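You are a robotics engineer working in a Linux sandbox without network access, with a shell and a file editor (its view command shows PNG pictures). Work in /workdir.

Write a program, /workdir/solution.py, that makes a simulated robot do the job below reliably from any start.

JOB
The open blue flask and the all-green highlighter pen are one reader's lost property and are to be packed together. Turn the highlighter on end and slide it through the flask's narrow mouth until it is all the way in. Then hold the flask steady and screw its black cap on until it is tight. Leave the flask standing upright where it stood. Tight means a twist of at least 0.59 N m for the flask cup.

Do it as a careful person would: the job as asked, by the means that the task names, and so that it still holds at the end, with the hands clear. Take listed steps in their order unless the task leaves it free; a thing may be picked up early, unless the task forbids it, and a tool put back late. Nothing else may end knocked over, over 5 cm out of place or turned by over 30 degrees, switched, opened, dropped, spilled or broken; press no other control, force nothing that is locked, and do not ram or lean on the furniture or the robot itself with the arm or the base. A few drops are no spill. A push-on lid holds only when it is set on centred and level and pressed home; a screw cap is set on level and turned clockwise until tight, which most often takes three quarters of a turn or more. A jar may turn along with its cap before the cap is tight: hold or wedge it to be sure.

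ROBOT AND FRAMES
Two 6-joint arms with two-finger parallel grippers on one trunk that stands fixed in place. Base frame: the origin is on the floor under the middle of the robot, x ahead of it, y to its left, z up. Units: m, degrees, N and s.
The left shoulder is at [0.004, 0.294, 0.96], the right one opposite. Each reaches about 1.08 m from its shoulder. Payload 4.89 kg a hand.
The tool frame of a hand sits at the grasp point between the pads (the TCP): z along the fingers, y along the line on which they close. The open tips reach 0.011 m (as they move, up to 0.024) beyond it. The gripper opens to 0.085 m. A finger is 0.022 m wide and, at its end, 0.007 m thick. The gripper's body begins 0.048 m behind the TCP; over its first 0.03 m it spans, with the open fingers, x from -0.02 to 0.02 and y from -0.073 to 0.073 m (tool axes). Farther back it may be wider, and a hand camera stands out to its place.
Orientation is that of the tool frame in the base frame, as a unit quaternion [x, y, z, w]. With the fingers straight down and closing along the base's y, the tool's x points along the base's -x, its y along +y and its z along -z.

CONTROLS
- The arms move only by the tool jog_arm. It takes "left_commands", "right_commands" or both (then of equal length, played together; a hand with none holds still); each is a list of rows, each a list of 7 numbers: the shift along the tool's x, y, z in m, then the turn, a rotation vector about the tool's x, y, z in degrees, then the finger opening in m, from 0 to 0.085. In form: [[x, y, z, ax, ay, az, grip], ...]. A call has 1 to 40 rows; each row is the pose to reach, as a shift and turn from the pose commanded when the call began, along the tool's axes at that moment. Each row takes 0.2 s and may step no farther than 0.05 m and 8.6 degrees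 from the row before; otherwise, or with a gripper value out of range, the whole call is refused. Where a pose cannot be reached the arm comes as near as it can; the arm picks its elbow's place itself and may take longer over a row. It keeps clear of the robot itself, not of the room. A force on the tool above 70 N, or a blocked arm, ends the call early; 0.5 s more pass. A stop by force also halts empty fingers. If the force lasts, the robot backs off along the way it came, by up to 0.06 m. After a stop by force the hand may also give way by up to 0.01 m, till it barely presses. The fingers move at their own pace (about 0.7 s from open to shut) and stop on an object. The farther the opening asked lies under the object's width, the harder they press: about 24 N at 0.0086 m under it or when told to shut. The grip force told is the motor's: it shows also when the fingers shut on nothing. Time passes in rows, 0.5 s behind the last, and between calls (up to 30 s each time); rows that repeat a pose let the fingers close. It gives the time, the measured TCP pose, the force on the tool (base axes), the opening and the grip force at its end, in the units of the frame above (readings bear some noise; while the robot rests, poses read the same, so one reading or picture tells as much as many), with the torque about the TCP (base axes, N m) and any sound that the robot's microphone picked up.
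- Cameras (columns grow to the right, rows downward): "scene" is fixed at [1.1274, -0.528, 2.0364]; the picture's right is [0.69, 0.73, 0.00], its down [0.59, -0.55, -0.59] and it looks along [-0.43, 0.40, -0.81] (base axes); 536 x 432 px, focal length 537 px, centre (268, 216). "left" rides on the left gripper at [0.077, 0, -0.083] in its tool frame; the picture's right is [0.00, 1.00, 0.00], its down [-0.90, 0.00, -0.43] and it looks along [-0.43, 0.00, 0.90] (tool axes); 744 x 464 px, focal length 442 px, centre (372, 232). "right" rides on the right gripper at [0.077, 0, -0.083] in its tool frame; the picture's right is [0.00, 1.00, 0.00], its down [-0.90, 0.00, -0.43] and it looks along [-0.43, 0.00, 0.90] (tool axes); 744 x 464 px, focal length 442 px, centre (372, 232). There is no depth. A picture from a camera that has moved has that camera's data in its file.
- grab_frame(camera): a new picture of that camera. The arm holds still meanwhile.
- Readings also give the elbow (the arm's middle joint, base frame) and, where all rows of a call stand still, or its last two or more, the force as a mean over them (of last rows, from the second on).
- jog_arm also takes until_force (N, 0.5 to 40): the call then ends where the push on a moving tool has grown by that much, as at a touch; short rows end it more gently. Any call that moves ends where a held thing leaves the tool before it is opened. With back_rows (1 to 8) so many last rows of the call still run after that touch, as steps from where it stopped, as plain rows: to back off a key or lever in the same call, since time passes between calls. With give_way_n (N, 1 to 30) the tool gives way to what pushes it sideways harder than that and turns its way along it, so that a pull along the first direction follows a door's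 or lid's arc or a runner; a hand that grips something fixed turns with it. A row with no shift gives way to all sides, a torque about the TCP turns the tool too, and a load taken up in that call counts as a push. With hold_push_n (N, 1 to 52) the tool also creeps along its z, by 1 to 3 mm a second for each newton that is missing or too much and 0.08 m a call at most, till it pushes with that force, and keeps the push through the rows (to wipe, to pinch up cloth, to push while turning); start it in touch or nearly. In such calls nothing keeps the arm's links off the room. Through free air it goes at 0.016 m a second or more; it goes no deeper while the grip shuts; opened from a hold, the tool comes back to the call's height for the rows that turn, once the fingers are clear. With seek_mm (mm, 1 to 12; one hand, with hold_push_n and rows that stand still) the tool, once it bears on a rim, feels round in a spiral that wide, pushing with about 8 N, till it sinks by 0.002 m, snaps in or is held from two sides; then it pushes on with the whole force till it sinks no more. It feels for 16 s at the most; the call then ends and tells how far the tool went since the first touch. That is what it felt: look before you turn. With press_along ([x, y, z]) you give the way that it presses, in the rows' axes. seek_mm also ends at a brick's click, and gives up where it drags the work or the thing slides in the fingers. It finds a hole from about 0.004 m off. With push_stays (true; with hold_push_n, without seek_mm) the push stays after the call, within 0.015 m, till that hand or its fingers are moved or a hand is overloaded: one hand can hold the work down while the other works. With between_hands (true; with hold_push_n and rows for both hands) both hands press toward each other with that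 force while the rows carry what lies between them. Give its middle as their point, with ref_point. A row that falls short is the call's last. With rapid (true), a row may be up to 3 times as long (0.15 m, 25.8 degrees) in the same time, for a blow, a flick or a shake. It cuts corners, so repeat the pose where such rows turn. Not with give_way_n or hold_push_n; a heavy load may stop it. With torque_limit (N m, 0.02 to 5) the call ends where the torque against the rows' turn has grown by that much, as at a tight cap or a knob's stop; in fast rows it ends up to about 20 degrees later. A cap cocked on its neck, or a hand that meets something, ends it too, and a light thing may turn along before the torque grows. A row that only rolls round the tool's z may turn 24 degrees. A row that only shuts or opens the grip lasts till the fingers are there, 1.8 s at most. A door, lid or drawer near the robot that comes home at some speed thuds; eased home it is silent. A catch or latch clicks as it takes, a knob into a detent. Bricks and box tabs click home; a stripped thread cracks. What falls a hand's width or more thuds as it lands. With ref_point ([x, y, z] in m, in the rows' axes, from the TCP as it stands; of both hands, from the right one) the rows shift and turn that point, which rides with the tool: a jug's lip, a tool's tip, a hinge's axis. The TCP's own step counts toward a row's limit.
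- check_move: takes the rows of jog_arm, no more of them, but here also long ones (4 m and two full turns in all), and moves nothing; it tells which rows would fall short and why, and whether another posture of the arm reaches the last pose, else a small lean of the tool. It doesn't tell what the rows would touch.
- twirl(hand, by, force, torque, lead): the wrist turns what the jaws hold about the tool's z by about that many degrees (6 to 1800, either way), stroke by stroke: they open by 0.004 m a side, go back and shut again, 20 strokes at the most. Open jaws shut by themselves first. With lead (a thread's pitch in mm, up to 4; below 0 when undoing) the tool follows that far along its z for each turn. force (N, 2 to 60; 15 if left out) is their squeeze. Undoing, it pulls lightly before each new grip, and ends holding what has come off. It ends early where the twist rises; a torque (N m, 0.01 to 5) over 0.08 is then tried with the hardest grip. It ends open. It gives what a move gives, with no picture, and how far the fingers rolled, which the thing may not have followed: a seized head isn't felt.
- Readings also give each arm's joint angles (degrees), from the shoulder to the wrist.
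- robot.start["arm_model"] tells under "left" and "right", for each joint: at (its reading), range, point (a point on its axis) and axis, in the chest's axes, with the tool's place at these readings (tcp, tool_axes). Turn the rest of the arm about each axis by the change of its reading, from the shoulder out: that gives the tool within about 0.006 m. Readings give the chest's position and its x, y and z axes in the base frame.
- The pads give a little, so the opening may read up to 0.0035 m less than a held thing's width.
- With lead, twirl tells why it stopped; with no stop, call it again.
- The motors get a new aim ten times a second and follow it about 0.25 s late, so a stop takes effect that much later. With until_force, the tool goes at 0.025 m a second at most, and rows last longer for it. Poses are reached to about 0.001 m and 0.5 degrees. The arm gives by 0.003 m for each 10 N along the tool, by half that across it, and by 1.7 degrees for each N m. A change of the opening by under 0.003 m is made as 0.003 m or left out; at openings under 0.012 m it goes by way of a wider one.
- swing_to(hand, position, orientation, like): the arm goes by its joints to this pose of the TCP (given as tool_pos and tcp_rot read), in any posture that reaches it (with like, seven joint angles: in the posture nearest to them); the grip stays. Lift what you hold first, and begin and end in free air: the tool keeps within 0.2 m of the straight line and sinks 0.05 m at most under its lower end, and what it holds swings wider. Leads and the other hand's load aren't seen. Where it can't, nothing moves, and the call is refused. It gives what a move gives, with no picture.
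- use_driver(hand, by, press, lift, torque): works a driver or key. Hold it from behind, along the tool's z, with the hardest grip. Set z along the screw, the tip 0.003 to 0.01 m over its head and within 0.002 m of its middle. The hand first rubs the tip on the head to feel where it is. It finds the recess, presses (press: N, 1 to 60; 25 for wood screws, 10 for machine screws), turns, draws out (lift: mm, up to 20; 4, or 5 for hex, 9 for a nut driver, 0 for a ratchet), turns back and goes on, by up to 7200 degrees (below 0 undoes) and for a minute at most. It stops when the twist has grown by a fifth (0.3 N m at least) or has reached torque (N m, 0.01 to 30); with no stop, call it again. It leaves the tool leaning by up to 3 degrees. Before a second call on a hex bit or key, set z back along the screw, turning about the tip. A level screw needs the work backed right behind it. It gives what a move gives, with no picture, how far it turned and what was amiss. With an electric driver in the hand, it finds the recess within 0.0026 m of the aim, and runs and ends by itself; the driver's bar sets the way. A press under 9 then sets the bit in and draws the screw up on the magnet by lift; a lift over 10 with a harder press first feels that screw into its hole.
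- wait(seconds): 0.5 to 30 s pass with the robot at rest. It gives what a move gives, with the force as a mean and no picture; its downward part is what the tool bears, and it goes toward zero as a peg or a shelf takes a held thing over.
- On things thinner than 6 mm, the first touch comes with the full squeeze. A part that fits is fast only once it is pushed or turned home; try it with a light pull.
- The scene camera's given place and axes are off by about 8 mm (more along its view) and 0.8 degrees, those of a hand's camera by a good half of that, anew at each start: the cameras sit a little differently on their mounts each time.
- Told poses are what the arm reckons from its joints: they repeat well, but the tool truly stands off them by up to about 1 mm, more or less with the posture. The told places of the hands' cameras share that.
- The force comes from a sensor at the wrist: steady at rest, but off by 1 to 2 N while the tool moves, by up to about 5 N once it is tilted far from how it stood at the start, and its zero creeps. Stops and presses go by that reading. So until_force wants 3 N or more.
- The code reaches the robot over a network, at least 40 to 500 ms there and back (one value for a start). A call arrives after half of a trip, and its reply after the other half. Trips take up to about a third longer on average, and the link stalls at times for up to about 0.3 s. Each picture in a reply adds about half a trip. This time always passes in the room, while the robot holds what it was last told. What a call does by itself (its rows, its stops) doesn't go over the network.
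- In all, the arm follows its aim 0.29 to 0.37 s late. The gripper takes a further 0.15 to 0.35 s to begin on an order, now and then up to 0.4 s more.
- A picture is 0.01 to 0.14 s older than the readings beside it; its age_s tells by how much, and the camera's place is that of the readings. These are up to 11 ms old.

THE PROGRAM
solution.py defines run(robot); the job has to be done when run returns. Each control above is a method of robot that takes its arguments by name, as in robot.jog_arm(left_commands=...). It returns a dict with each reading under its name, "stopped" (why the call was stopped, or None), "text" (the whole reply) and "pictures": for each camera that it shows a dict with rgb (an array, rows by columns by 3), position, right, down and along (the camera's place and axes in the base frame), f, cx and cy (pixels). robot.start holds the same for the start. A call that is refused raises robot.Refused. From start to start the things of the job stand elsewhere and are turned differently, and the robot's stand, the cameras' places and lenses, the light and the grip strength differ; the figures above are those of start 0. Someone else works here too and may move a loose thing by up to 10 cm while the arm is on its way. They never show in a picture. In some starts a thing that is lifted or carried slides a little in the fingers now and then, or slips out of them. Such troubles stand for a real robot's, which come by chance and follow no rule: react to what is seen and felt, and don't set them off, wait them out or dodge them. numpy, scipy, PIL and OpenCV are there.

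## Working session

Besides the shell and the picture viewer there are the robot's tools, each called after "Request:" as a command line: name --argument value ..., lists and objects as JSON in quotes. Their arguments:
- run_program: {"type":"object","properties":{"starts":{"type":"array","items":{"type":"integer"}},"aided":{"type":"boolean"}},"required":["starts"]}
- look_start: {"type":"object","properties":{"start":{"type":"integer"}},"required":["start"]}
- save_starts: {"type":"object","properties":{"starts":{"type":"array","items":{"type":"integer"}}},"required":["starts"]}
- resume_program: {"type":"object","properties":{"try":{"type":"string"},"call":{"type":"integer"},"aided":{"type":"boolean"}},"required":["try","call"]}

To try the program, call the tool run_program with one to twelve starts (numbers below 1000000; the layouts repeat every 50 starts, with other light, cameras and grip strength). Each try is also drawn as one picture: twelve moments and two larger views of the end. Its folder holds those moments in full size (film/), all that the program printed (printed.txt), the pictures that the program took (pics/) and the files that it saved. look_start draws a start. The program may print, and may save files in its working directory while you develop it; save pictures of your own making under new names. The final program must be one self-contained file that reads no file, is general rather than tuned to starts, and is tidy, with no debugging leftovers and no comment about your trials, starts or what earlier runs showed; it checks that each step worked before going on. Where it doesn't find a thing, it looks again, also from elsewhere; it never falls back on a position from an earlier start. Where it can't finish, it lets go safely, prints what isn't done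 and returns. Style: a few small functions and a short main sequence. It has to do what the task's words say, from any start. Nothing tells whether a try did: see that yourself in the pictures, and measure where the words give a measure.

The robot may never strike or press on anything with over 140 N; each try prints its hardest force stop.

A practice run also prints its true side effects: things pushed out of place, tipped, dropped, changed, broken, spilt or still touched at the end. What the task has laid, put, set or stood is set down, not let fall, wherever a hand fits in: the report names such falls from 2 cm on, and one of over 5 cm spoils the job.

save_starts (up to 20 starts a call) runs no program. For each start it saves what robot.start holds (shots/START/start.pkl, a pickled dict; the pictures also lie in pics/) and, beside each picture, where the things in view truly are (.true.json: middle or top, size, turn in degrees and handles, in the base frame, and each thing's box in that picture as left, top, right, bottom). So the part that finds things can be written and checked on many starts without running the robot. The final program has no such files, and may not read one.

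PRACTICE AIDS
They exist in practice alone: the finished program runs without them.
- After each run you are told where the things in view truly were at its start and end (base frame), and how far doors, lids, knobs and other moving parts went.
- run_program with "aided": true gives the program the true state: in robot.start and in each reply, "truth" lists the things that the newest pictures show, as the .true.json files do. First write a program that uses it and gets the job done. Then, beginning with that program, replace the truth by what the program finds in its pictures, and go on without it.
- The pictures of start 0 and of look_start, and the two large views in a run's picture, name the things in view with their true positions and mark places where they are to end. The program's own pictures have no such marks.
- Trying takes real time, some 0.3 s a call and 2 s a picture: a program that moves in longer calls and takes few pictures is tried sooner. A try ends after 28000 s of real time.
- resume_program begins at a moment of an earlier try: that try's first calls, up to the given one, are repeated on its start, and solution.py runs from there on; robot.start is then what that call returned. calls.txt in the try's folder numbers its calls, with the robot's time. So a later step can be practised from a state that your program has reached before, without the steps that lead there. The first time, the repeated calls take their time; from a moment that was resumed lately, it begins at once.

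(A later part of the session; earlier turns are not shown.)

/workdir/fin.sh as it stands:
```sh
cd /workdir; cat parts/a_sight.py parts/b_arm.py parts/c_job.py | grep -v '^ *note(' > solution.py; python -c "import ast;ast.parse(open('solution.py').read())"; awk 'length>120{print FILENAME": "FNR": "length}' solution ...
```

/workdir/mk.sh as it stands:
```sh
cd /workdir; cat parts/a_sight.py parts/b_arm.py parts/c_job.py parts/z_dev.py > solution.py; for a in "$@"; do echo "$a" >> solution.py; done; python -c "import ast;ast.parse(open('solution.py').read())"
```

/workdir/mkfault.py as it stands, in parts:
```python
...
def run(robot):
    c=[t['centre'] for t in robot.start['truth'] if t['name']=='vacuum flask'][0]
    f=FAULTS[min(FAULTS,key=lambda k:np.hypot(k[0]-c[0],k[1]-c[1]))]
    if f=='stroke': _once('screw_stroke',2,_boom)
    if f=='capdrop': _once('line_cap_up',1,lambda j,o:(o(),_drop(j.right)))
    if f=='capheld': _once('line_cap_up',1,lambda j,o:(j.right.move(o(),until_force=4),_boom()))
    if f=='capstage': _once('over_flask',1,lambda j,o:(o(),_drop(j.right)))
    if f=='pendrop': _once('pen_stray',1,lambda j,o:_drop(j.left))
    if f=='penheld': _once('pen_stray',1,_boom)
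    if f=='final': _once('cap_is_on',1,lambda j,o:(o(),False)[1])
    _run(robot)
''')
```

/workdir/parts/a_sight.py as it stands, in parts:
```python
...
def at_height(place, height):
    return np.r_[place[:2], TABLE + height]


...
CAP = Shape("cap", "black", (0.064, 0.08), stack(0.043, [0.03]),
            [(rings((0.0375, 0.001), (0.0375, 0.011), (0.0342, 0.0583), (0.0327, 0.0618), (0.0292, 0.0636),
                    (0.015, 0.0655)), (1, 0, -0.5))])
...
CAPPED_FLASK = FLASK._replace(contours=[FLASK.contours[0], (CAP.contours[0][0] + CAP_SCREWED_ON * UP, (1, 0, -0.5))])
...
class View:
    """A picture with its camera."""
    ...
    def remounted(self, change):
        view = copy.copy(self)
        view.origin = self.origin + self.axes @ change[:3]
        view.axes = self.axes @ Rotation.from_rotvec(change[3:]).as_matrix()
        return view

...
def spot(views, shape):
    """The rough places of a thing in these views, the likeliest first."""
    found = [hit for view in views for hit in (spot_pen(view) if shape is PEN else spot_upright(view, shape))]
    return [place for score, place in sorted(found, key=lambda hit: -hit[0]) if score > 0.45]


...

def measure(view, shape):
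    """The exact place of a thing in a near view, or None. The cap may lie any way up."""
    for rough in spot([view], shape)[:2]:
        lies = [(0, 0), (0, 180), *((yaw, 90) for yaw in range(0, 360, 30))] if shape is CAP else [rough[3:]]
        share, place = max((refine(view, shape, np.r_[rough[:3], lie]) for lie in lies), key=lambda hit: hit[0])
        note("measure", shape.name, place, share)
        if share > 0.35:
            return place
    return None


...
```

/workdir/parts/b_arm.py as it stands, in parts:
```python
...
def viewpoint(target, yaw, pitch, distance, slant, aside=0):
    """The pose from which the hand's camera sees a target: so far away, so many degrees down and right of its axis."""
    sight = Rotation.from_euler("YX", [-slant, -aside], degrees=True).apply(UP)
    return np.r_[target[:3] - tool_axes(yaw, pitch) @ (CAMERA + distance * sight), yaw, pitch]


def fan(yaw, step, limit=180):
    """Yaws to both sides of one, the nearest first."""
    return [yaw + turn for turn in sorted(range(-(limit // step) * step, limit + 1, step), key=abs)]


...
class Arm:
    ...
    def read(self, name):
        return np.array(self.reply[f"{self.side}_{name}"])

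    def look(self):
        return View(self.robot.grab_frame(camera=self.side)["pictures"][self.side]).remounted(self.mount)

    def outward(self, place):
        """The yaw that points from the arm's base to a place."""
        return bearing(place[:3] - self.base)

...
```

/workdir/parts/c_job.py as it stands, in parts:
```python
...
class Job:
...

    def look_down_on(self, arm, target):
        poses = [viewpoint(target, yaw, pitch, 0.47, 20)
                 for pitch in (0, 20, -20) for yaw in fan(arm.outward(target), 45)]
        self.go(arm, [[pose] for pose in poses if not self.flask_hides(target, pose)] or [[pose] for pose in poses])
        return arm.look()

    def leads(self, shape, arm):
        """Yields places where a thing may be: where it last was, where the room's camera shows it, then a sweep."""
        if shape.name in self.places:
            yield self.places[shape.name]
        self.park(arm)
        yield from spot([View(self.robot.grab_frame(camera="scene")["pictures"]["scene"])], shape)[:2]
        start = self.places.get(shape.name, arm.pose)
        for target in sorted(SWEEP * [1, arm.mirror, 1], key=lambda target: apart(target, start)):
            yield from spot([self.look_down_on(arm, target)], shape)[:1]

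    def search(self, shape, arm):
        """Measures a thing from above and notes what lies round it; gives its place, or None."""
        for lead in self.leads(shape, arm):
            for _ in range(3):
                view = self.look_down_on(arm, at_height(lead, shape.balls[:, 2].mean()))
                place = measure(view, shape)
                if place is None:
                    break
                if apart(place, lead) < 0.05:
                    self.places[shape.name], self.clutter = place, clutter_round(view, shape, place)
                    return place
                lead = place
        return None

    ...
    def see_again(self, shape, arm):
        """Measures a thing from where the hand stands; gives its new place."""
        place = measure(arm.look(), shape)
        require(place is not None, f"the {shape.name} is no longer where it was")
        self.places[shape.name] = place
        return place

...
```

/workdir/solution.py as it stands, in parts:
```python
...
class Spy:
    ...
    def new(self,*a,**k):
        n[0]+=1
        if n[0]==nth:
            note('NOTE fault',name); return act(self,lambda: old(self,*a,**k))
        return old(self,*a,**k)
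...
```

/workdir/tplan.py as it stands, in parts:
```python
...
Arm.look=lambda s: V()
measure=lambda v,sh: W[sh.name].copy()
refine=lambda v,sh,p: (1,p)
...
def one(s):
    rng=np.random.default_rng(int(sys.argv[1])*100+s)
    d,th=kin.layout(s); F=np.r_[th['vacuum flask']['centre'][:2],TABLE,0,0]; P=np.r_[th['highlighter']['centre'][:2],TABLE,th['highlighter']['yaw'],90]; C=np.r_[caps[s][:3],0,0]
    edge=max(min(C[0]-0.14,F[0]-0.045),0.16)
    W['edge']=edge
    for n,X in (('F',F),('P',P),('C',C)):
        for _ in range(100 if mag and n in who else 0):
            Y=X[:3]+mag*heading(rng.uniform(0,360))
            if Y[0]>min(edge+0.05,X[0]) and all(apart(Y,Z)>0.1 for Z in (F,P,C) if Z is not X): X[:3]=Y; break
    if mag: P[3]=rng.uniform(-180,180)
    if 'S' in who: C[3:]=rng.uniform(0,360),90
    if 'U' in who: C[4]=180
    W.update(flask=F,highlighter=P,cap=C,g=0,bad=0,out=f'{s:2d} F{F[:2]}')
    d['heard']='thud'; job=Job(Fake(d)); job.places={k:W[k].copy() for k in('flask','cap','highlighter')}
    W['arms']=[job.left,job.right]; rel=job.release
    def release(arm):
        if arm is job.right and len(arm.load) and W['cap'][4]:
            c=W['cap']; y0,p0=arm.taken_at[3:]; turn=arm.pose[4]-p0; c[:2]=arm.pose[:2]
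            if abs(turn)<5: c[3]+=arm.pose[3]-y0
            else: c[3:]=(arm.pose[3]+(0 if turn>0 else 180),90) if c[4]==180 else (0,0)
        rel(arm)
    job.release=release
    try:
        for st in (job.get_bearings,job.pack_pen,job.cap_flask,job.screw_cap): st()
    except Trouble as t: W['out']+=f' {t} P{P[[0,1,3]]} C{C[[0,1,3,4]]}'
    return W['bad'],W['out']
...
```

```bash
cd /workdir && for s in 10 0 3; do echo == $s; grep -A42 "NOTE fault" runs/027_start$s/notes.txt | grep -v " go " | cut -c1-170 | head -16; done; echo; for s in 4 5 2; do echo == $s;  grep -A40 "NOTE fault" runs/027_start$s/notes.txt | grep -v " turn " | cut -c1-150 | head -22; done; cat sheet.py
```

```text
== 10
[67|143] NOTE fault over_flask
[70|152] HEARD thud
[70|152]   T MOVED flask cup [ 0.555 -0.137  0.783] yaw -122.0 tilt 180 from [ 0.511 -0.091  1.097] L [0.4645, -0.053, 0.8804] R [0.5107, -0.0907, 1.0987]
[70|152] TROUBLE injected
[86|189] cap_is_on 0.4458 [ 0.4667 -0.0568  0.75    0.      0.    ] 0.1937 [0.411  0.4044 0.    ] 0.2
[89|193] measure flask [ 0.4666 -0.0571  0.75    0.      0.    ] 0.7792
[92|198] measure cap [  0.5551  -0.1382   0.75     0.     180.    ] 0.875
[95|202] measure cap [  0.5552  -0.1377   0.75     0.     180.    ] 0.8208
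[101|213] TROUBLE the cap is no longer where it was
[115|241] cap_is_on 0.4583 [ 0.4666 -0.057   0.75    0.      0.    ] 0.1958 [ 0.2862 -0.2014  0.    ] 0.0667
[118|246] measure flask [ 0.4667 -0.0569  0.75    0.      0.    ] 0.7896
[121|249] measure cap [  0.5554  -0.1376   0.75     0.     180.    ] 0.8292
[127|260] TROUBLE the cap is no longer where it was
[141|289] cap_is_on 0.4458 [ 0.4664 -0.0571  0.75    0.      0.    ] 0.1937 [0.3781 0.3469 0.    ] 0.1917
[144|293] measure flask [ 0.4669 -0.0566  0.75    0.      0.    ] 0.7875
[147|297] measure cap [  0.5554  -0.1376   0.75     0.     180.    ] 0.8292
== 0
[96|209] NOTE fault over_flask
[99|217] HEARD thud, thud
[99|217]   T MOVED flask cup [ 1.1   -0.12   0.783] yaw -88.0 tilt 180 from [ 0.786 -0.099  1.096] L [0.7255, -0.1025, 0.8797] R [0.7867, -0.0989, 1.0975]
[99|217] TROUBLE injected
[116|259] cap_is_on 0.45 [ 0.7299 -0.1043  0.75    0.      0.    ] 0.1999 [ 0.0998 -0.0102  0.    ] 0.0417
[119|264] measure flask [ 0.7298 -0.1048  0.75    0.      0.    ] 0.7708
[144|308] TROUBLE the cap is not to be seen
[158|337] cap_is_on 0.4458 [ 0.7303 -0.1044  0.75    0.      0.    ] 0.194 [0.4156 0.3439 0.    ] 0.2
[161|342] measure flask [ 0.7296 -0.1048  0.75    0.      0.    ] 0.7604
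[186|386] TROUBLE the cap is not to be seen
[200|415] cap_is_on 0.4458 [ 0.7303 -0.1042  0.75    0.      0.    ] 0.1939 [0.3734 0.2616 0.    ] 0.175
[203|419] measure flask [ 0.7297 -0.1047  0.75    0.      0.    ] 0.7708
== 3
[69|148] NOTE fault over_flask
[72|157] HEARD thud
[72|157]   T MOVED flask cup [0.745 0.004 0.787] yaw -139.0 tilt 90 from [ 0.439 -0.121  1.086] L [0.3774, -0.0764, 0.8804] R [0.4392, -0.1211, 1.0878]
[72|157] TROUBLE injected
[88|194] cap_is_on 0.4458 [ 0.3793 -0.081   0.75    0.      0.    ] 0.2047 [-0.0446 -0.0396  0.    ] 0.125
[91|198] measure flask [ 0.3792 -0.0814  0.75    0.      0.    ] 0.7729
[120|251]   T MOVED flask cup [0.885 0.126 0.787] yaw -139.0 tilt 90 from [0.745 0.004 0.787] L None R None
[123|256] TROUBLE the cap is not to be seen
[136|283] cap_is_on 0.4625 [ 0.3792 -0.0809  0.75    0.      0.    ] 0.2048 [-0.0118 -0.2772  0.    ] 0.1417
[139|288] measure flask [ 0.3792 -0.0813  0.75    0.      0.    ] 0.7812
[171|345] TROUBLE the cap is not to be seen

== 4
[69|143] NOTE fault line_cap_up
[71|148] go right over_flask [  0.358  -0.169   1.107 -34.378   9.743]
[72|148] stage [ 0.3256 -0.1471  0.75  ] 0.6562
[73|150]   T MOVED highlighter [ 0.321 -0.135  0.819] yaw -65.0 tilt 101 from [ 0.319 -0.136  0.819] L [0.3241, -0.1434, 0.8803] R [0.3254, -0.1474, 1
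[73|150]   T held flask cup [1.2139 0.1007 3.7478] tilt 6 pitch 9.8 z 1.064
[75|153]   T MOVED flask cup [ 0.326 -0.147  0.986] yaw 93.0 tilt 0 from [ 0.325 -0.146  1.064] L [0.324, -0.1435, 0.8802] R [0.3265, -0.1467, 1.068]
[75|153] TROUBLE injected
[81|167] go right park [ 0.42 -0.5   1.18  0.    0.  ]
[87|183] go left park [0.42 0.5  1.18 0.   0.  ]
[90|190] go right watch_flask [ 0.326 -0.352  1.2   90.    30.   ]
[91|190] cap_is_on 0.5917 [ 0.3262 -0.1464  0.75    0.      0.    ] 0.2027 [-0.2609  0.1405  0.    ] 0.6417
[93|194] go right look_down_on [ 0.267 -0.207  1.232 45.771  0.   ]
[96|199] go right park [ 0.42 -0.5   1.18  0.    0.  ]
[99|203] go right look_down_on [ 0.344 -0.286  1.109 25.278  0.   ]
[102|208] go right look_down_on [ 0.375  0.079  1.109 57.724  0.   ]
[105|214] go right look_down_on [ 0.738 -0.268  1.109 12.609  0.   ]
[108|220] go right look_down_on [  0.349  -0.605   1.109 -32.574   0.   ]
[112|228] go right look_down_on [ 0.659  0.029  1.058 36.87  20.   ]
[116|236] go right look_down_on [  0.74   -0.626   1.109 -16.837   0.   ]
[117|236] TROUBLE the flask is not to be seen
[120|245] go right watch_flask [ 0.071 -0.143  1.172 45.    30.   ]
[121|245] measure flask [ 0.2628 -0.1537  0.75    0.      0.    ] 0.1667
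== 5
[152|338] NOTE fault line_cap_up
[154|342] go right over_flask [  0.43   -0.354   1.112 -27.995  19.796]
[155|342] stage [ 0.4129 -0.3445  0.75  ] 0.6396
[158|348]   T MOVED flask cup [ 0.413 -0.344  0.986] yaw -61.0 tilt 0 from [ 0.412 -0.343  1.066] L [0.4112, -0.3401, 0.8796] R [0.4129, -0.3438, 1.06
[158|348] TROUBLE injected
[164|363] go right park [  0.3   -0.78   1.18 -50.     0.  ]
[170|380] go left park [0.42 0.5  1.18 0.   0.  ]
[174|389] go right watch_flask [ 0.413 -0.549  1.2   90.    30.   ]
[175|389] cap_is_on 0.5833 [ 0.4126 -0.343   0.75    0.      0.    ] 0.2027 [0.0346 0.0624 0.    ] 0.7083
[177|394] go right look_down_on [ 0.331 -0.362  1.232 12.077  0.   ]
[180|400] go right park [  0.3   -0.78   1.18 -50.     0.  ]
[183|406] go right look_down_on [ 0.339 -0.338  1.232 16.313  0.   ]
[186|409] go right look_down_on [ 0.344 -0.286  1.109 25.278  0.   ]
[189|414] go right look_down_on [  0.349  -0.605   1.109 -32.574   0.   ]
[192|420] go right look_down_on [ 0.738 -0.268  1.109 12.609  0.   ]
[195|427] go right look_down_on [ 0.375  0.079  1.109 57.724  0.   ]
[199|436] go right look_down_on [  0.74   -0.626   1.109 -16.837   0.   ]
[203|444] go right look_down_on [ 0.659  0.029  1.058 36.87  20.   ]
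[204|444] TROUBLE the flask is not to be seen
[207|451] go right watch_flask [ 0.194 -0.214  1.172 15.    30.   ]
[208|451] measure flask [ 0.4138 -0.345   0.75    0.      0.    ] 0.4667
[212|463] go left approach [  0.376  -0.264   0.911 -65.181  70.   ]
== 2
[133|255] NOTE fault screw_stroke
[133|255] TROUBLE injected
[137|264] go right park [ 0.42 -0.5   1.18  0.    0.  ]
[143|279] go left park [0.42 0.5  1.18 0.   0.  ]
[146|286] go right watch_flask [ 0.354 -0.277  1.2   90.    30.   ]
[147|286] cap_is_on 0.725 [ 0.3543 -0.0717  0.75    0.      0.    ] 0.1994 [-0.0498 -0.1357  0.    ] 0.675
[149|290] go right look_down_on [ 0.3   -0.137  1.232 49.71   0.   ]
[152|294] go right park [ 0.42 -0.5   1.18  0.    0.  ]
[155|299] go right look_down_on [ 0.319 -0.113  1.232 49.864  0.   ]
[158|303] go right look_down_on [ 0.344 -0.286  1.109 25.278  0.   ]
[161|308] go right look_down_on [ 0.375  0.079  1.109 57.724  0.   ]
[164|313] go right look_down_on [ 0.738 -0.268  1.109 12.609  0.   ]
[167|318] go right look_down_on [ 0.659  0.029  1.058 36.87  20.   ]
[171|326] go right look_down_on [  0.349  -0.605   1.109 -32.574   0.   ]
[174|331] go right look_down_on [  0.74   -0.626   1.109 -16.837   0.   ]
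[175|331] TROUBLE the flask is not to be seen
[178|338] go right watch_flask [  0.223  -0.292   1.172 105.     30.   ]
[179|338] measure flask [ 0.3549 -0.0718  0.75    0.      0.    ] 0.6917
[183|348] go left approach [   0.398    0.006    0.911 -119.053   70.   ]
[184|348] measure flask [ 0.3547 -0.0723  0.75    0.      0.    ] 0.5417
[186|354] unmoved flask 0.5083 [0.     0.0001 0.     0.     0.    ]
[187|356] grasp flask 0.0725
import sys,pickle
from PIL import Image,ImageDraw
L=pickle.load(open(sys.argv[1]+'/log.pkl','rb'))
if len(sys.argv)>2: L=L[int(sys.argv[2]):int(sys.argv[3])]
w,h=496,310; n=len(L); c=4
W=Image.new('RGB',(w*c,h*((n+c-1)//c)))
for i,l in enumerate(L):
    im=Image.fromarray(l['pic']['rgb']); im.thumbnail((w,h)); ImageDraw.Draw(im).text((4,4),f"{i} {l['tag']} {l['cam']}",fill='yellow'); W.paste(im,((i%c)*w,(i//c)*h))
W.save('m.png')
```

```bash
cd /workdir && python -c "
from PIL import Image
import glob
ims=[]
for s in (10,0,3):
    f=sorted(glob.glob(f'runs/027_start{s}/film/*.png'))
    ims+=[Image.open(x).convert('RGB').resize((500,375)) for x in (f[4],f[6],f[-1])]
m=Image.new('RGB',(1500,1125))
for i,im in enumerate(ims): m.paste(im,((i%3)*500,(i//3)*375))
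m.save('m.png')
"
```

```text
(no output)
```

View /workdir/m.png

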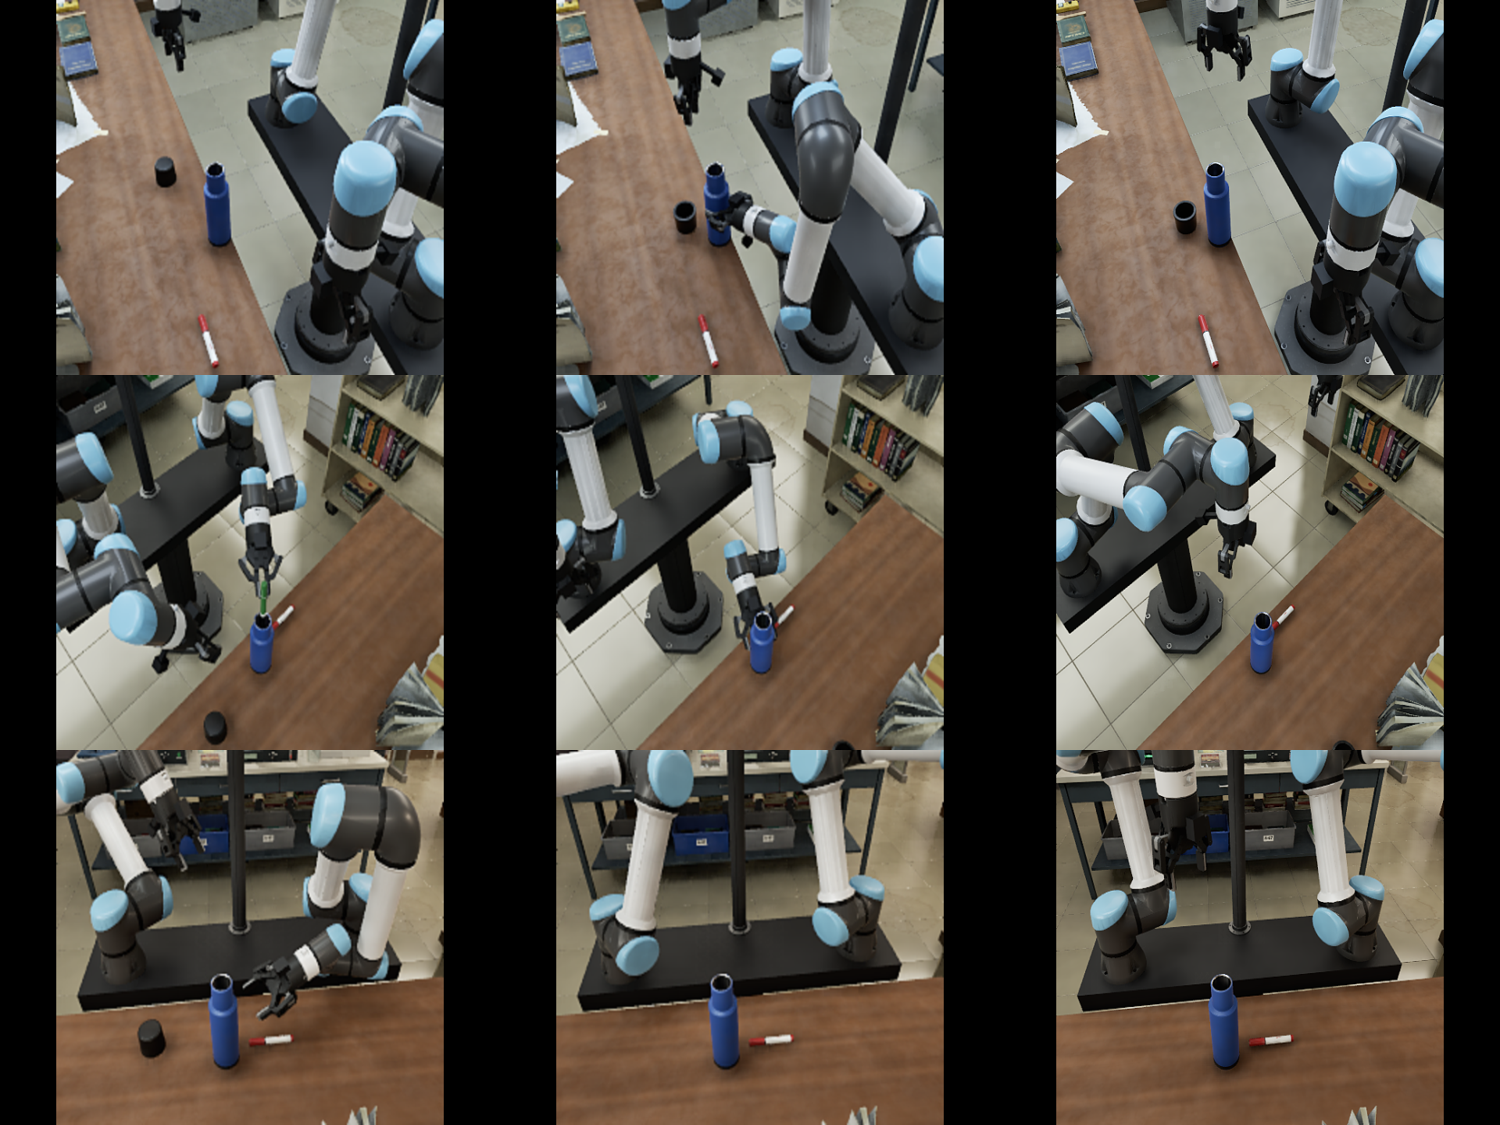

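```bash
cd /workdir && python - <<'E'
import pickle
from PIL import Image,ImageDraw
def get(run,calls):
    L=pickle.load(open(f'runs/{run}/log.pkl','rb'))
    return [(run,l) for l in L if int(l['tag'].split()[0]) in calls]
L=get('027_start10',(101,))+get('027_start4',(121,))+get('027_start3',range(105,124))+get('027_start0',range(126,145))
w,h=496,310; n=len(L); c=4
W=Image.new('RGB',(w*c,h*((n+c-1)//c)))
for i,(r,l) in enumerate(L):
    im=Image.fromarray(l['pic']['rgb']); im.thumbnail((w,h)); ImageDraw.Draw(im).text((4,4),f"{r} {l['tag']} {l['cam']}",fill='yellow'); W.paste(im,((i%c)*w,(i//c)*h))
W.save('m.png')
E
```

```text
(no output)
```

View /workdir/m.png

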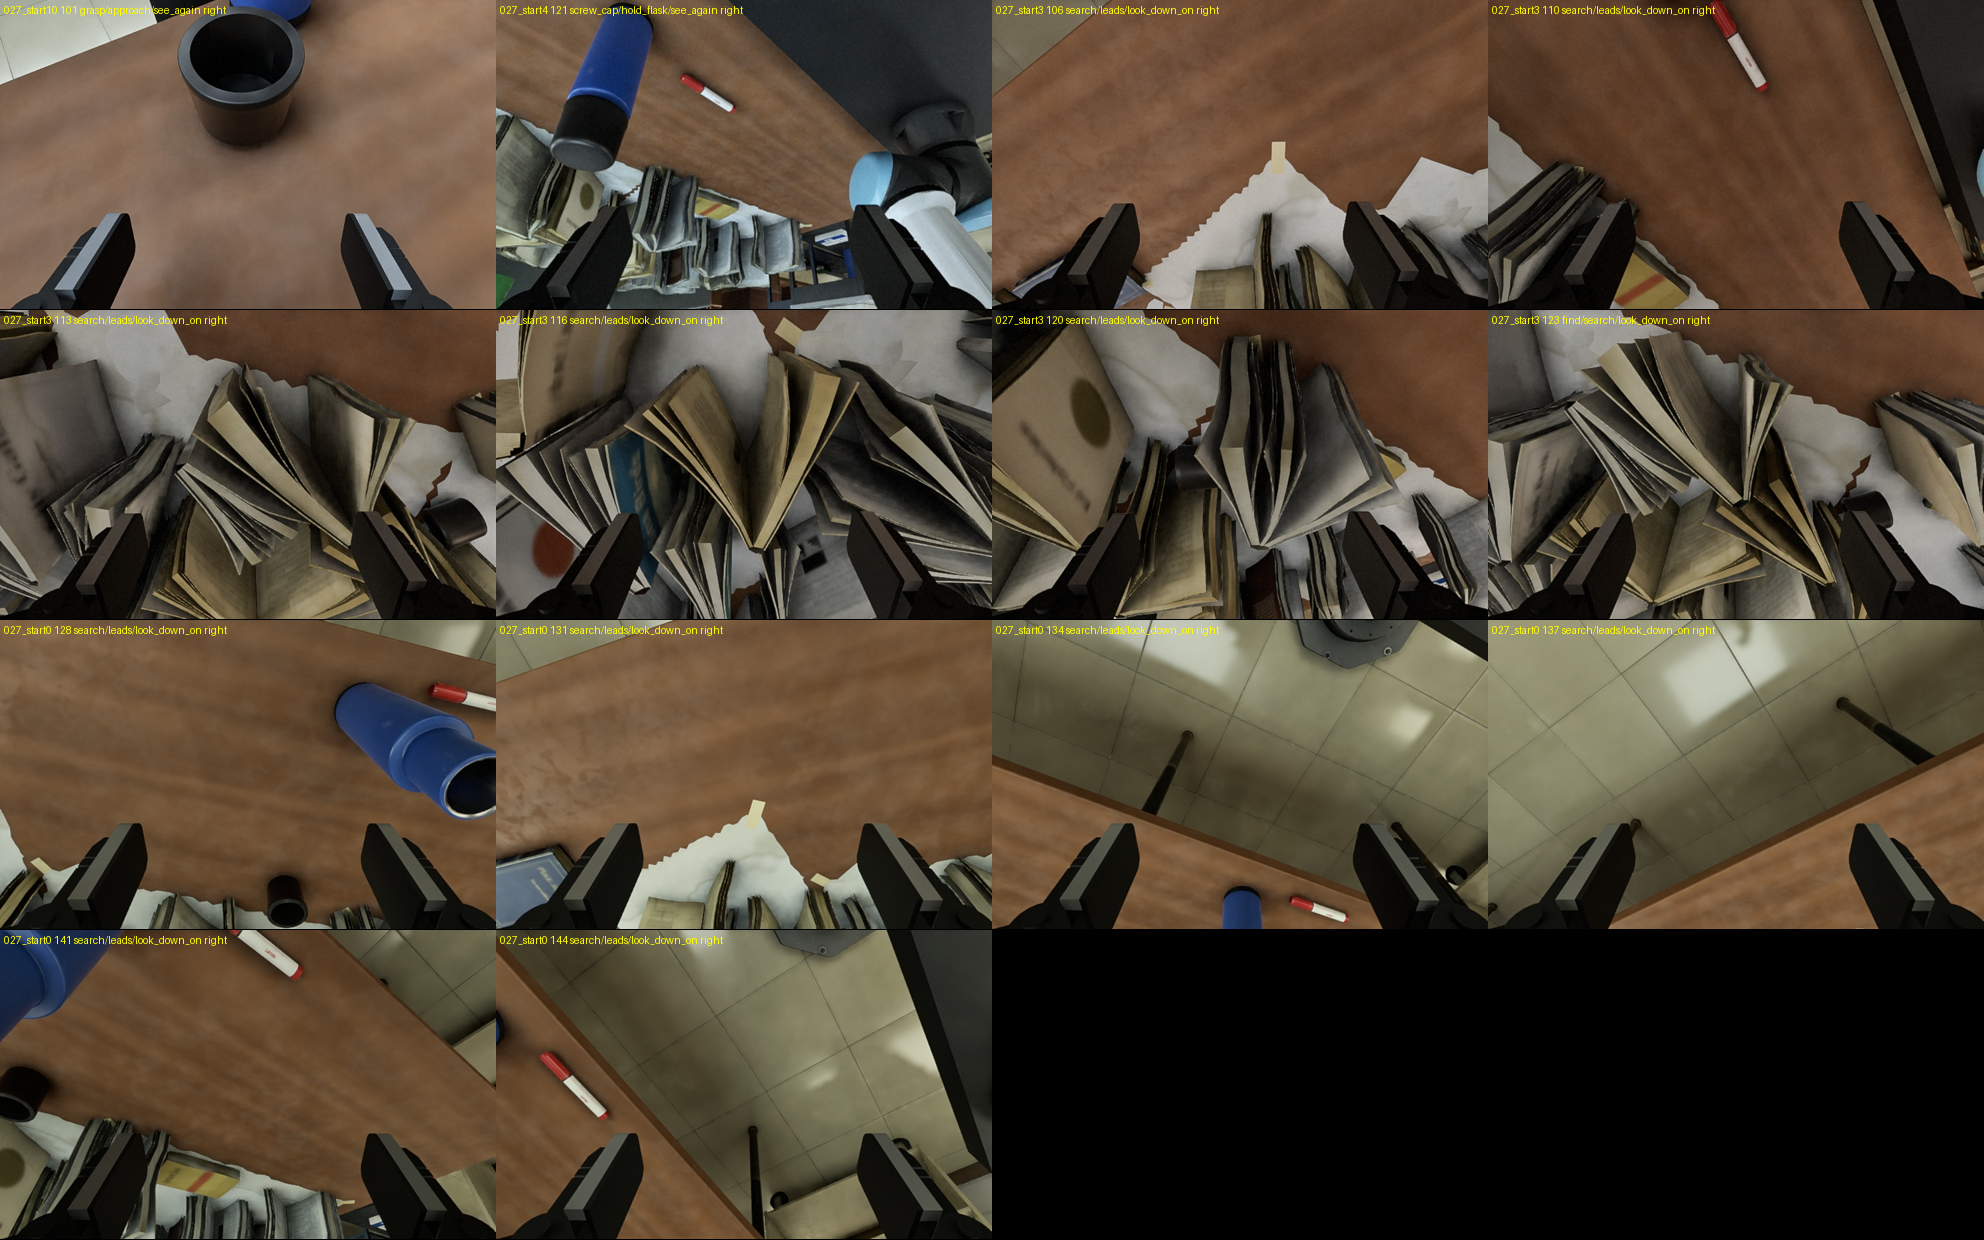

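```bash
cd /workdir && cat > ed.py <<'E'
def edit(path,*pairs):
    s=open(path).read()
    for a,b in pairs:
        assert s.count(a)==1,(s.count(a),a)
        s=s.replace(a,b)
    open(path,'w').write(s)
E
python - <<'E'
from ed import edit
edit('parts/a_sight.py',
('''def measure(view, shape):
    """The exact place of a thing in a near view, or None. The cap may lie any way up."""
    for rough in spot([view], shape)[:2]:
''','''def measure(view, shape, *hints):
    """The exact place of a thing in a near view, or None. The cap may lie any way up."""
    for rough in (*spot([view], shape)[:2], *hints):
'''))
edit('parts/c_job.py',
('''        place = measure(arm.look(), shape)
''','''        place = measure(arm.look(), shape, self.places[shape.name])
'''),
('''    def look_down_on(self, arm, target):
        poses = [viewpoint(target, yaw, pitch, 0.47, 20)
                 for pitch in (0, 20, -20) for yaw in fan(arm.outward(target), 45)]
''','''    def look_for(self, shape, arm, target):
        """Looks at a place from above, or aslant for the flask once the cap hides its top."""
        pitches = (25, 40) if shape is CAPPED_FLASK else (0, 20, -20)
        poses = [viewpoint(target, yaw, pitch, 0.47, 20) for pitch in pitches for yaw in fan(arm.outward(target), 45)]
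'''),
('spot([self.look_down_on(arm, target)], shape)','spot([self.look_for(shape, arm, target)], shape)'),
('self.look_down_on(arm, at_height(','self.look_for(shape, arm, at_height('),
('"""Measures a thing from above and notes what lies round it;','"""Measures a thing with a hand\'s camera and notes what lies round it;'),
)
E
sed -i "s/look_down_on/look_for/; s/measure=lambda v,sh:/measure=lambda v,sh,*h:/" tplan.py tsweep.py
sed 's/for st in (job.get_bearings,job.pack_pen,job.cap_flask,job.screw_cap): st()/job.get_bearings(); job.flask_shape=CAPPED_FLASK; job.park(job.right); job.last_over_mouth=CAP; job.take_stock(); job.screw_cap()/' tplan.py > tretry.py
OMP_NUM_THREADS=1 python tretry.py 1 0 P
python - <<'E'
import pickle,numpy as np
def note(*a): print('   ',*a)
exec(open('/workdir/parts/a_sight.py').read())
np.set_printoptions(precision=4,suppress=True)
for run,c,sh,h in (('027_start10',101,CAP,[0.5552,-0.1377,0.75,0,180]),('027_start4',121,CAPPED_FLASK,[0.3256,-0.1471,0.75,0,0])):
    l=[l for l in pickle.load(open(f'/workdir/runs/{run}/log.pkl','rb')) if l['tag'].split()[0]==str(c)][0]
    print(measure(View(l['pic']).remounted(l['mount']),sh,np.array(h)))
E
sed -n '/\[121|/,$p' runs/027_start4/notes.txt | grep -v " turn \| go " | cut -c1-140 | head -20; for s in 5 0; do grep -B3 -A3 "left the tool" runs/027_start$s/notes.txt | grep -v " go " | cut -c1-150; done
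```

```text
    measure cap [  0.557   -0.1382   0.75     0.     180.    ] 0.6875
[  0.557   -0.1382   0.75     0.     180.    ]
    measure flask [ 0.2628 -0.1537  0.75    0.      0.    ] 0.16666666666666666
    measure flask [ 0.3253 -0.1478  0.75    0.      0.    ] 0.5375
[ 0.3253 -0.1478  0.75    0.      0.    ]
[121|245] measure flask [ 0.2628 -0.1537  0.75    0.      0.    ] 0.1667
[121|245] TROUBLE the flask is no longer where it was
[135|273] cap_is_on 0.5917 [ 0.3258 -0.1464  0.75    0.      0.    ] 0.2024 [-0.3222  0.1433  0.    ] 0.6417
[161|319] TROUBLE the flask is not to be seen
[165|328] measure flask [ 0.3253 -0.1476  0.75    0.      0.    ] 0.5333
[170|339] measure flask [ 0.3254 -0.1476  0.75    0.      0.    ] 0.55
[172|344] unmoved flask 0.4708 [-0.0002  0.0001  0.      0.      0.    ]
[173|347] grasp flask 0.0723
[181|371]   T held flask cup [-0.2432  0.4806  0.4999] tilt 0 pitch 0.2 z 0.986
[211|421]   T held flask cup [-0.4081  0.0924  3.2992] tilt 0 pitch -0.0 z 0.983
[221|435]   T held flask cup [-0.2616  0.1201  1.399 ] tilt 0 pitch -0.1 z 0.982
[223|438]   T held flask cup [-0.7276  0.0083 -0.2012] tilt 0 pitch -0.1 z 0.982
[227|445]   T MOVED highlighter [ 0.319 -0.136  0.819] yaw -66.0 tilt 101 from [ 0.321 -0.135  0.819] L [0.3228, -0.1438, 0.8796] R [0.3247,
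[241|477] cap_is_on 0.6917 [ 0.3249 -0.1476  0.75    0.      0.    ] 0.1988 [-0.1523  0.1412  0.    ] 0.6083
[27|56] grasp highlighter 0.0161
[33|71]   T held highlighter [-4.1226  0.1678 24.1896] tilt 34 pitch 13.3 z 1.088
[34|73] STOP stopped in row 9 (left hand): the held thing left the tool; the commanded p
[34|73] HEARD thud
[34|73]   T MOVED highlighter [ 0.554 -0.188  0.782] yaw 92.0 tilt 40 from [0.38  0.112 1.088] L [0.3894, -0.1203, 1.1193] R [0.4134, -0.5485, 1.201]
[34|73] TROUBLE the left hand was stopped short
--
[71|153]   T held highlighter [ 4.0825 -0.4672 22.8992] tilt 37 pitch -20.1 z 0.758
[71|153] grasp highlighter 0.0161
[77|164] STOP stopped in row 4 (left hand): the held thing left the tool; the commanded p
[77|164]   T MOVED highlighter [ 0.556 -0.203  0.758] yaw 90.0 tilt 36 from [ 0.555 -0.198  0.818] L [0.5556, -0.1866, 0.948] R [0.4136, -0.5499, 1.20
[77|164] TROUBLE the left hand was stopped short
[25|52] unmoved highlighter 0.625 [0.001  0.0006 0.     0.0357 0.    ]
[26|55]   T held highlighter [-0.2037 -0.3507 20.2577] tilt 11 pitch -20.0 z 0.759
[26|55] grasp highlighter 0.016
[27|57] STOP stopped in row 7 (left hand): the held thing left the tool; the commanded p
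[27|57]   T MOVED highlighter [0.677 0.386 0.758] yaw 16.0 tilt 18 from [0.685 0.384 0.759] L [0.6912, 0.3868, 0.8378] R [0.4209, -0.5008, 1.1807]
[27|57] TROUBLE the left hand was stopped short
```

```bash
cd /workdir && sed -i "s/^    _run(robot)/    if f=='nopen': Job.pack_pen=lambda s: None\n    _run(robot)/; s/c=\[t\['centre'\] for t in robot.start\['truth'\] if t\['name'\]=='vacuum flask'\]\[0\]/c=([t['centre'] for t in robot.start.get('truth') or [] if t['name']=='vacuum flask']+[list(FAULTS)[0]])[0]/" mkfault.py && python mkfault.py 10:nopen 4:capdrop 35:stroke 37:final 45:capdrop 38:stroke && sed -n 82,88p runs/027_start10/calls.txt
```

```text
82 181.7 s jog_arm
83 183.7 s jog_arm
84 184.0 s check_move
85 188.9 s jog_arm
86 189.1 s grab_frame
87 189.4 s check_move
88 193.3 s jog_arm
```

Request:
resume_program --try "027_start10" --call 86 --aided true

```text
start 10: the program ran to its end; ended at 650 s after 222 calls; force stops 0; side effects: none; picture: runs/028_start10/film.png
truly, at the start (base frame, m): highlighter middle [0.481, 0.248, 0.758], turned 151.0 degrees; vacuum flask middle [0.466, -0.057, 0.876], turned 88.0 degrees
truly, at the end (base frame, m): highlighter middle [0.467, -0.048, 0.819], turned -87.0 degrees; vacuum flask middle [0.466, -0.057, 0.876], turned 89.0 degrees
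Trouble: the right hand was stopped short
Done: the highlighter is in the flask and the cap is tight.
```

Request:
run_program --starts '[4,35,37,45,38]' --aided true

```text
start 4: the program ran to its end; ended at 474 s after 235 calls; force stops 0; side effects: none; picture: runs/029_start4/film.png
truly, at the start (base frame, m): highlighter middle [0.375, 0.389, 0.758], turned -141.0 degrees; vacuum flask middle [0.326, -0.147, 0.876], turned 140.0 degrees
truly, at the end (base frame, m): highlighter middle [0.325, -0.147, 0.819], turned -15.0 degrees; vacuum flask middle [0.326, -0.147, 0.876], turned 140.0 degrees; flask cup middle [0.326, -0.147, 0.982], turned 120.0 degrees
Trouble: the highlighter has been moved
Trouble: the left hand was stopped short
Trouble: injected
Done: the highlighter is in the flask and the cap is tight.

start 35: the program ran to its end; ended at 685 s after 330 calls; force stops 0; side effects: none; picture: runs/029_start35/film.png
truly, at the start (base frame, m): highlighter middle [0.763, 0.324, 0.758], turned 144.0 degrees; vacuum flask middle [0.846, -0.052, 0.876], turned -36.0 degrees
truly, at the end (base frame, m): highlighter middle [0.847, -0.055, 0.819], turned -42.0 degrees; vacuum flask middle [0.849, -0.054, 0.876], turned -42.0 degrees
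Trouble: the right hand was stopped short
Trouble: the right hand was stopped short
Trouble: injected
Done: the highlighter is in the flask and the cap is tight.

start 37: the program ran to its end; ended at 483 s after 238 calls; force stops 0; side effects: none; picture: runs/029_start37/film.png
truly, at the start (base frame, m): highlighter middle [0.404, 0.563, 0.758], turned 47.0 degrees; vacuum flask middle [0.428, 0.323, 0.876], turned 68.0 degrees
truly, at the end (base frame, m): highlighter middle [0.429, 0.322, 0.819], turned -52.0 degrees; vacuum flask middle [0.428, 0.324, 0.876], turned 66.0 degrees
Trouble: the views of the flask do not agree
Trouble: the cap is not seen to sit right
Done: the highlighter is in the flask and the cap is tight.

start 45: the program ran to its end; ended at 596 s after 305 calls; force stops 0; side effects: none; picture: runs/029_start45/film.png
truly, at the start (base frame, m): highlighter middle [0.771, 0.311, 0.758], turned 44.0 degrees; vacuum flask middle [0.772, 0.082, 0.876], turned 144.0 degrees
truly, at the end (base frame, m): highlighter middle [0.783, 0.091, 0.819], turned 39.0 degrees; vacuum flask middle [0.773, 0.082, 0.876], turned 145.0 degrees
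Trouble: the highlighter has been moved
Trouble: the right hand was stopped short
Trouble: the right hand was stopped short
Trouble: the right hand finds no clear way
Trouble: the right hand finds no clear way
Trouble: the right hand finds no clear way
Trouble: the right hand finds no clear way
Not done: setting the cap on; screwing the cap tight

start 38: the program ran to its end; ended at 357 s after 179 calls; force stops 0; side effects: none; picture: runs/029_start38/film.png
truly, at the start (base frame, m): highlighter middle [0.82, 0.313, 0.758], turned 92.0 degrees; vacuum flask middle [0.76, 0.012, 0.876], turned 90.0 degrees
truly, at the end (base frame, m): highlighter middle [0.764, 0.012, 0.819], turned -48.0 degrees; vacuum flask middle [0.762, 0.013, 0.876], turned 91.0 degrees
Trouble: injected
Done: the highlighter is in the flask and the cap is tight.
```

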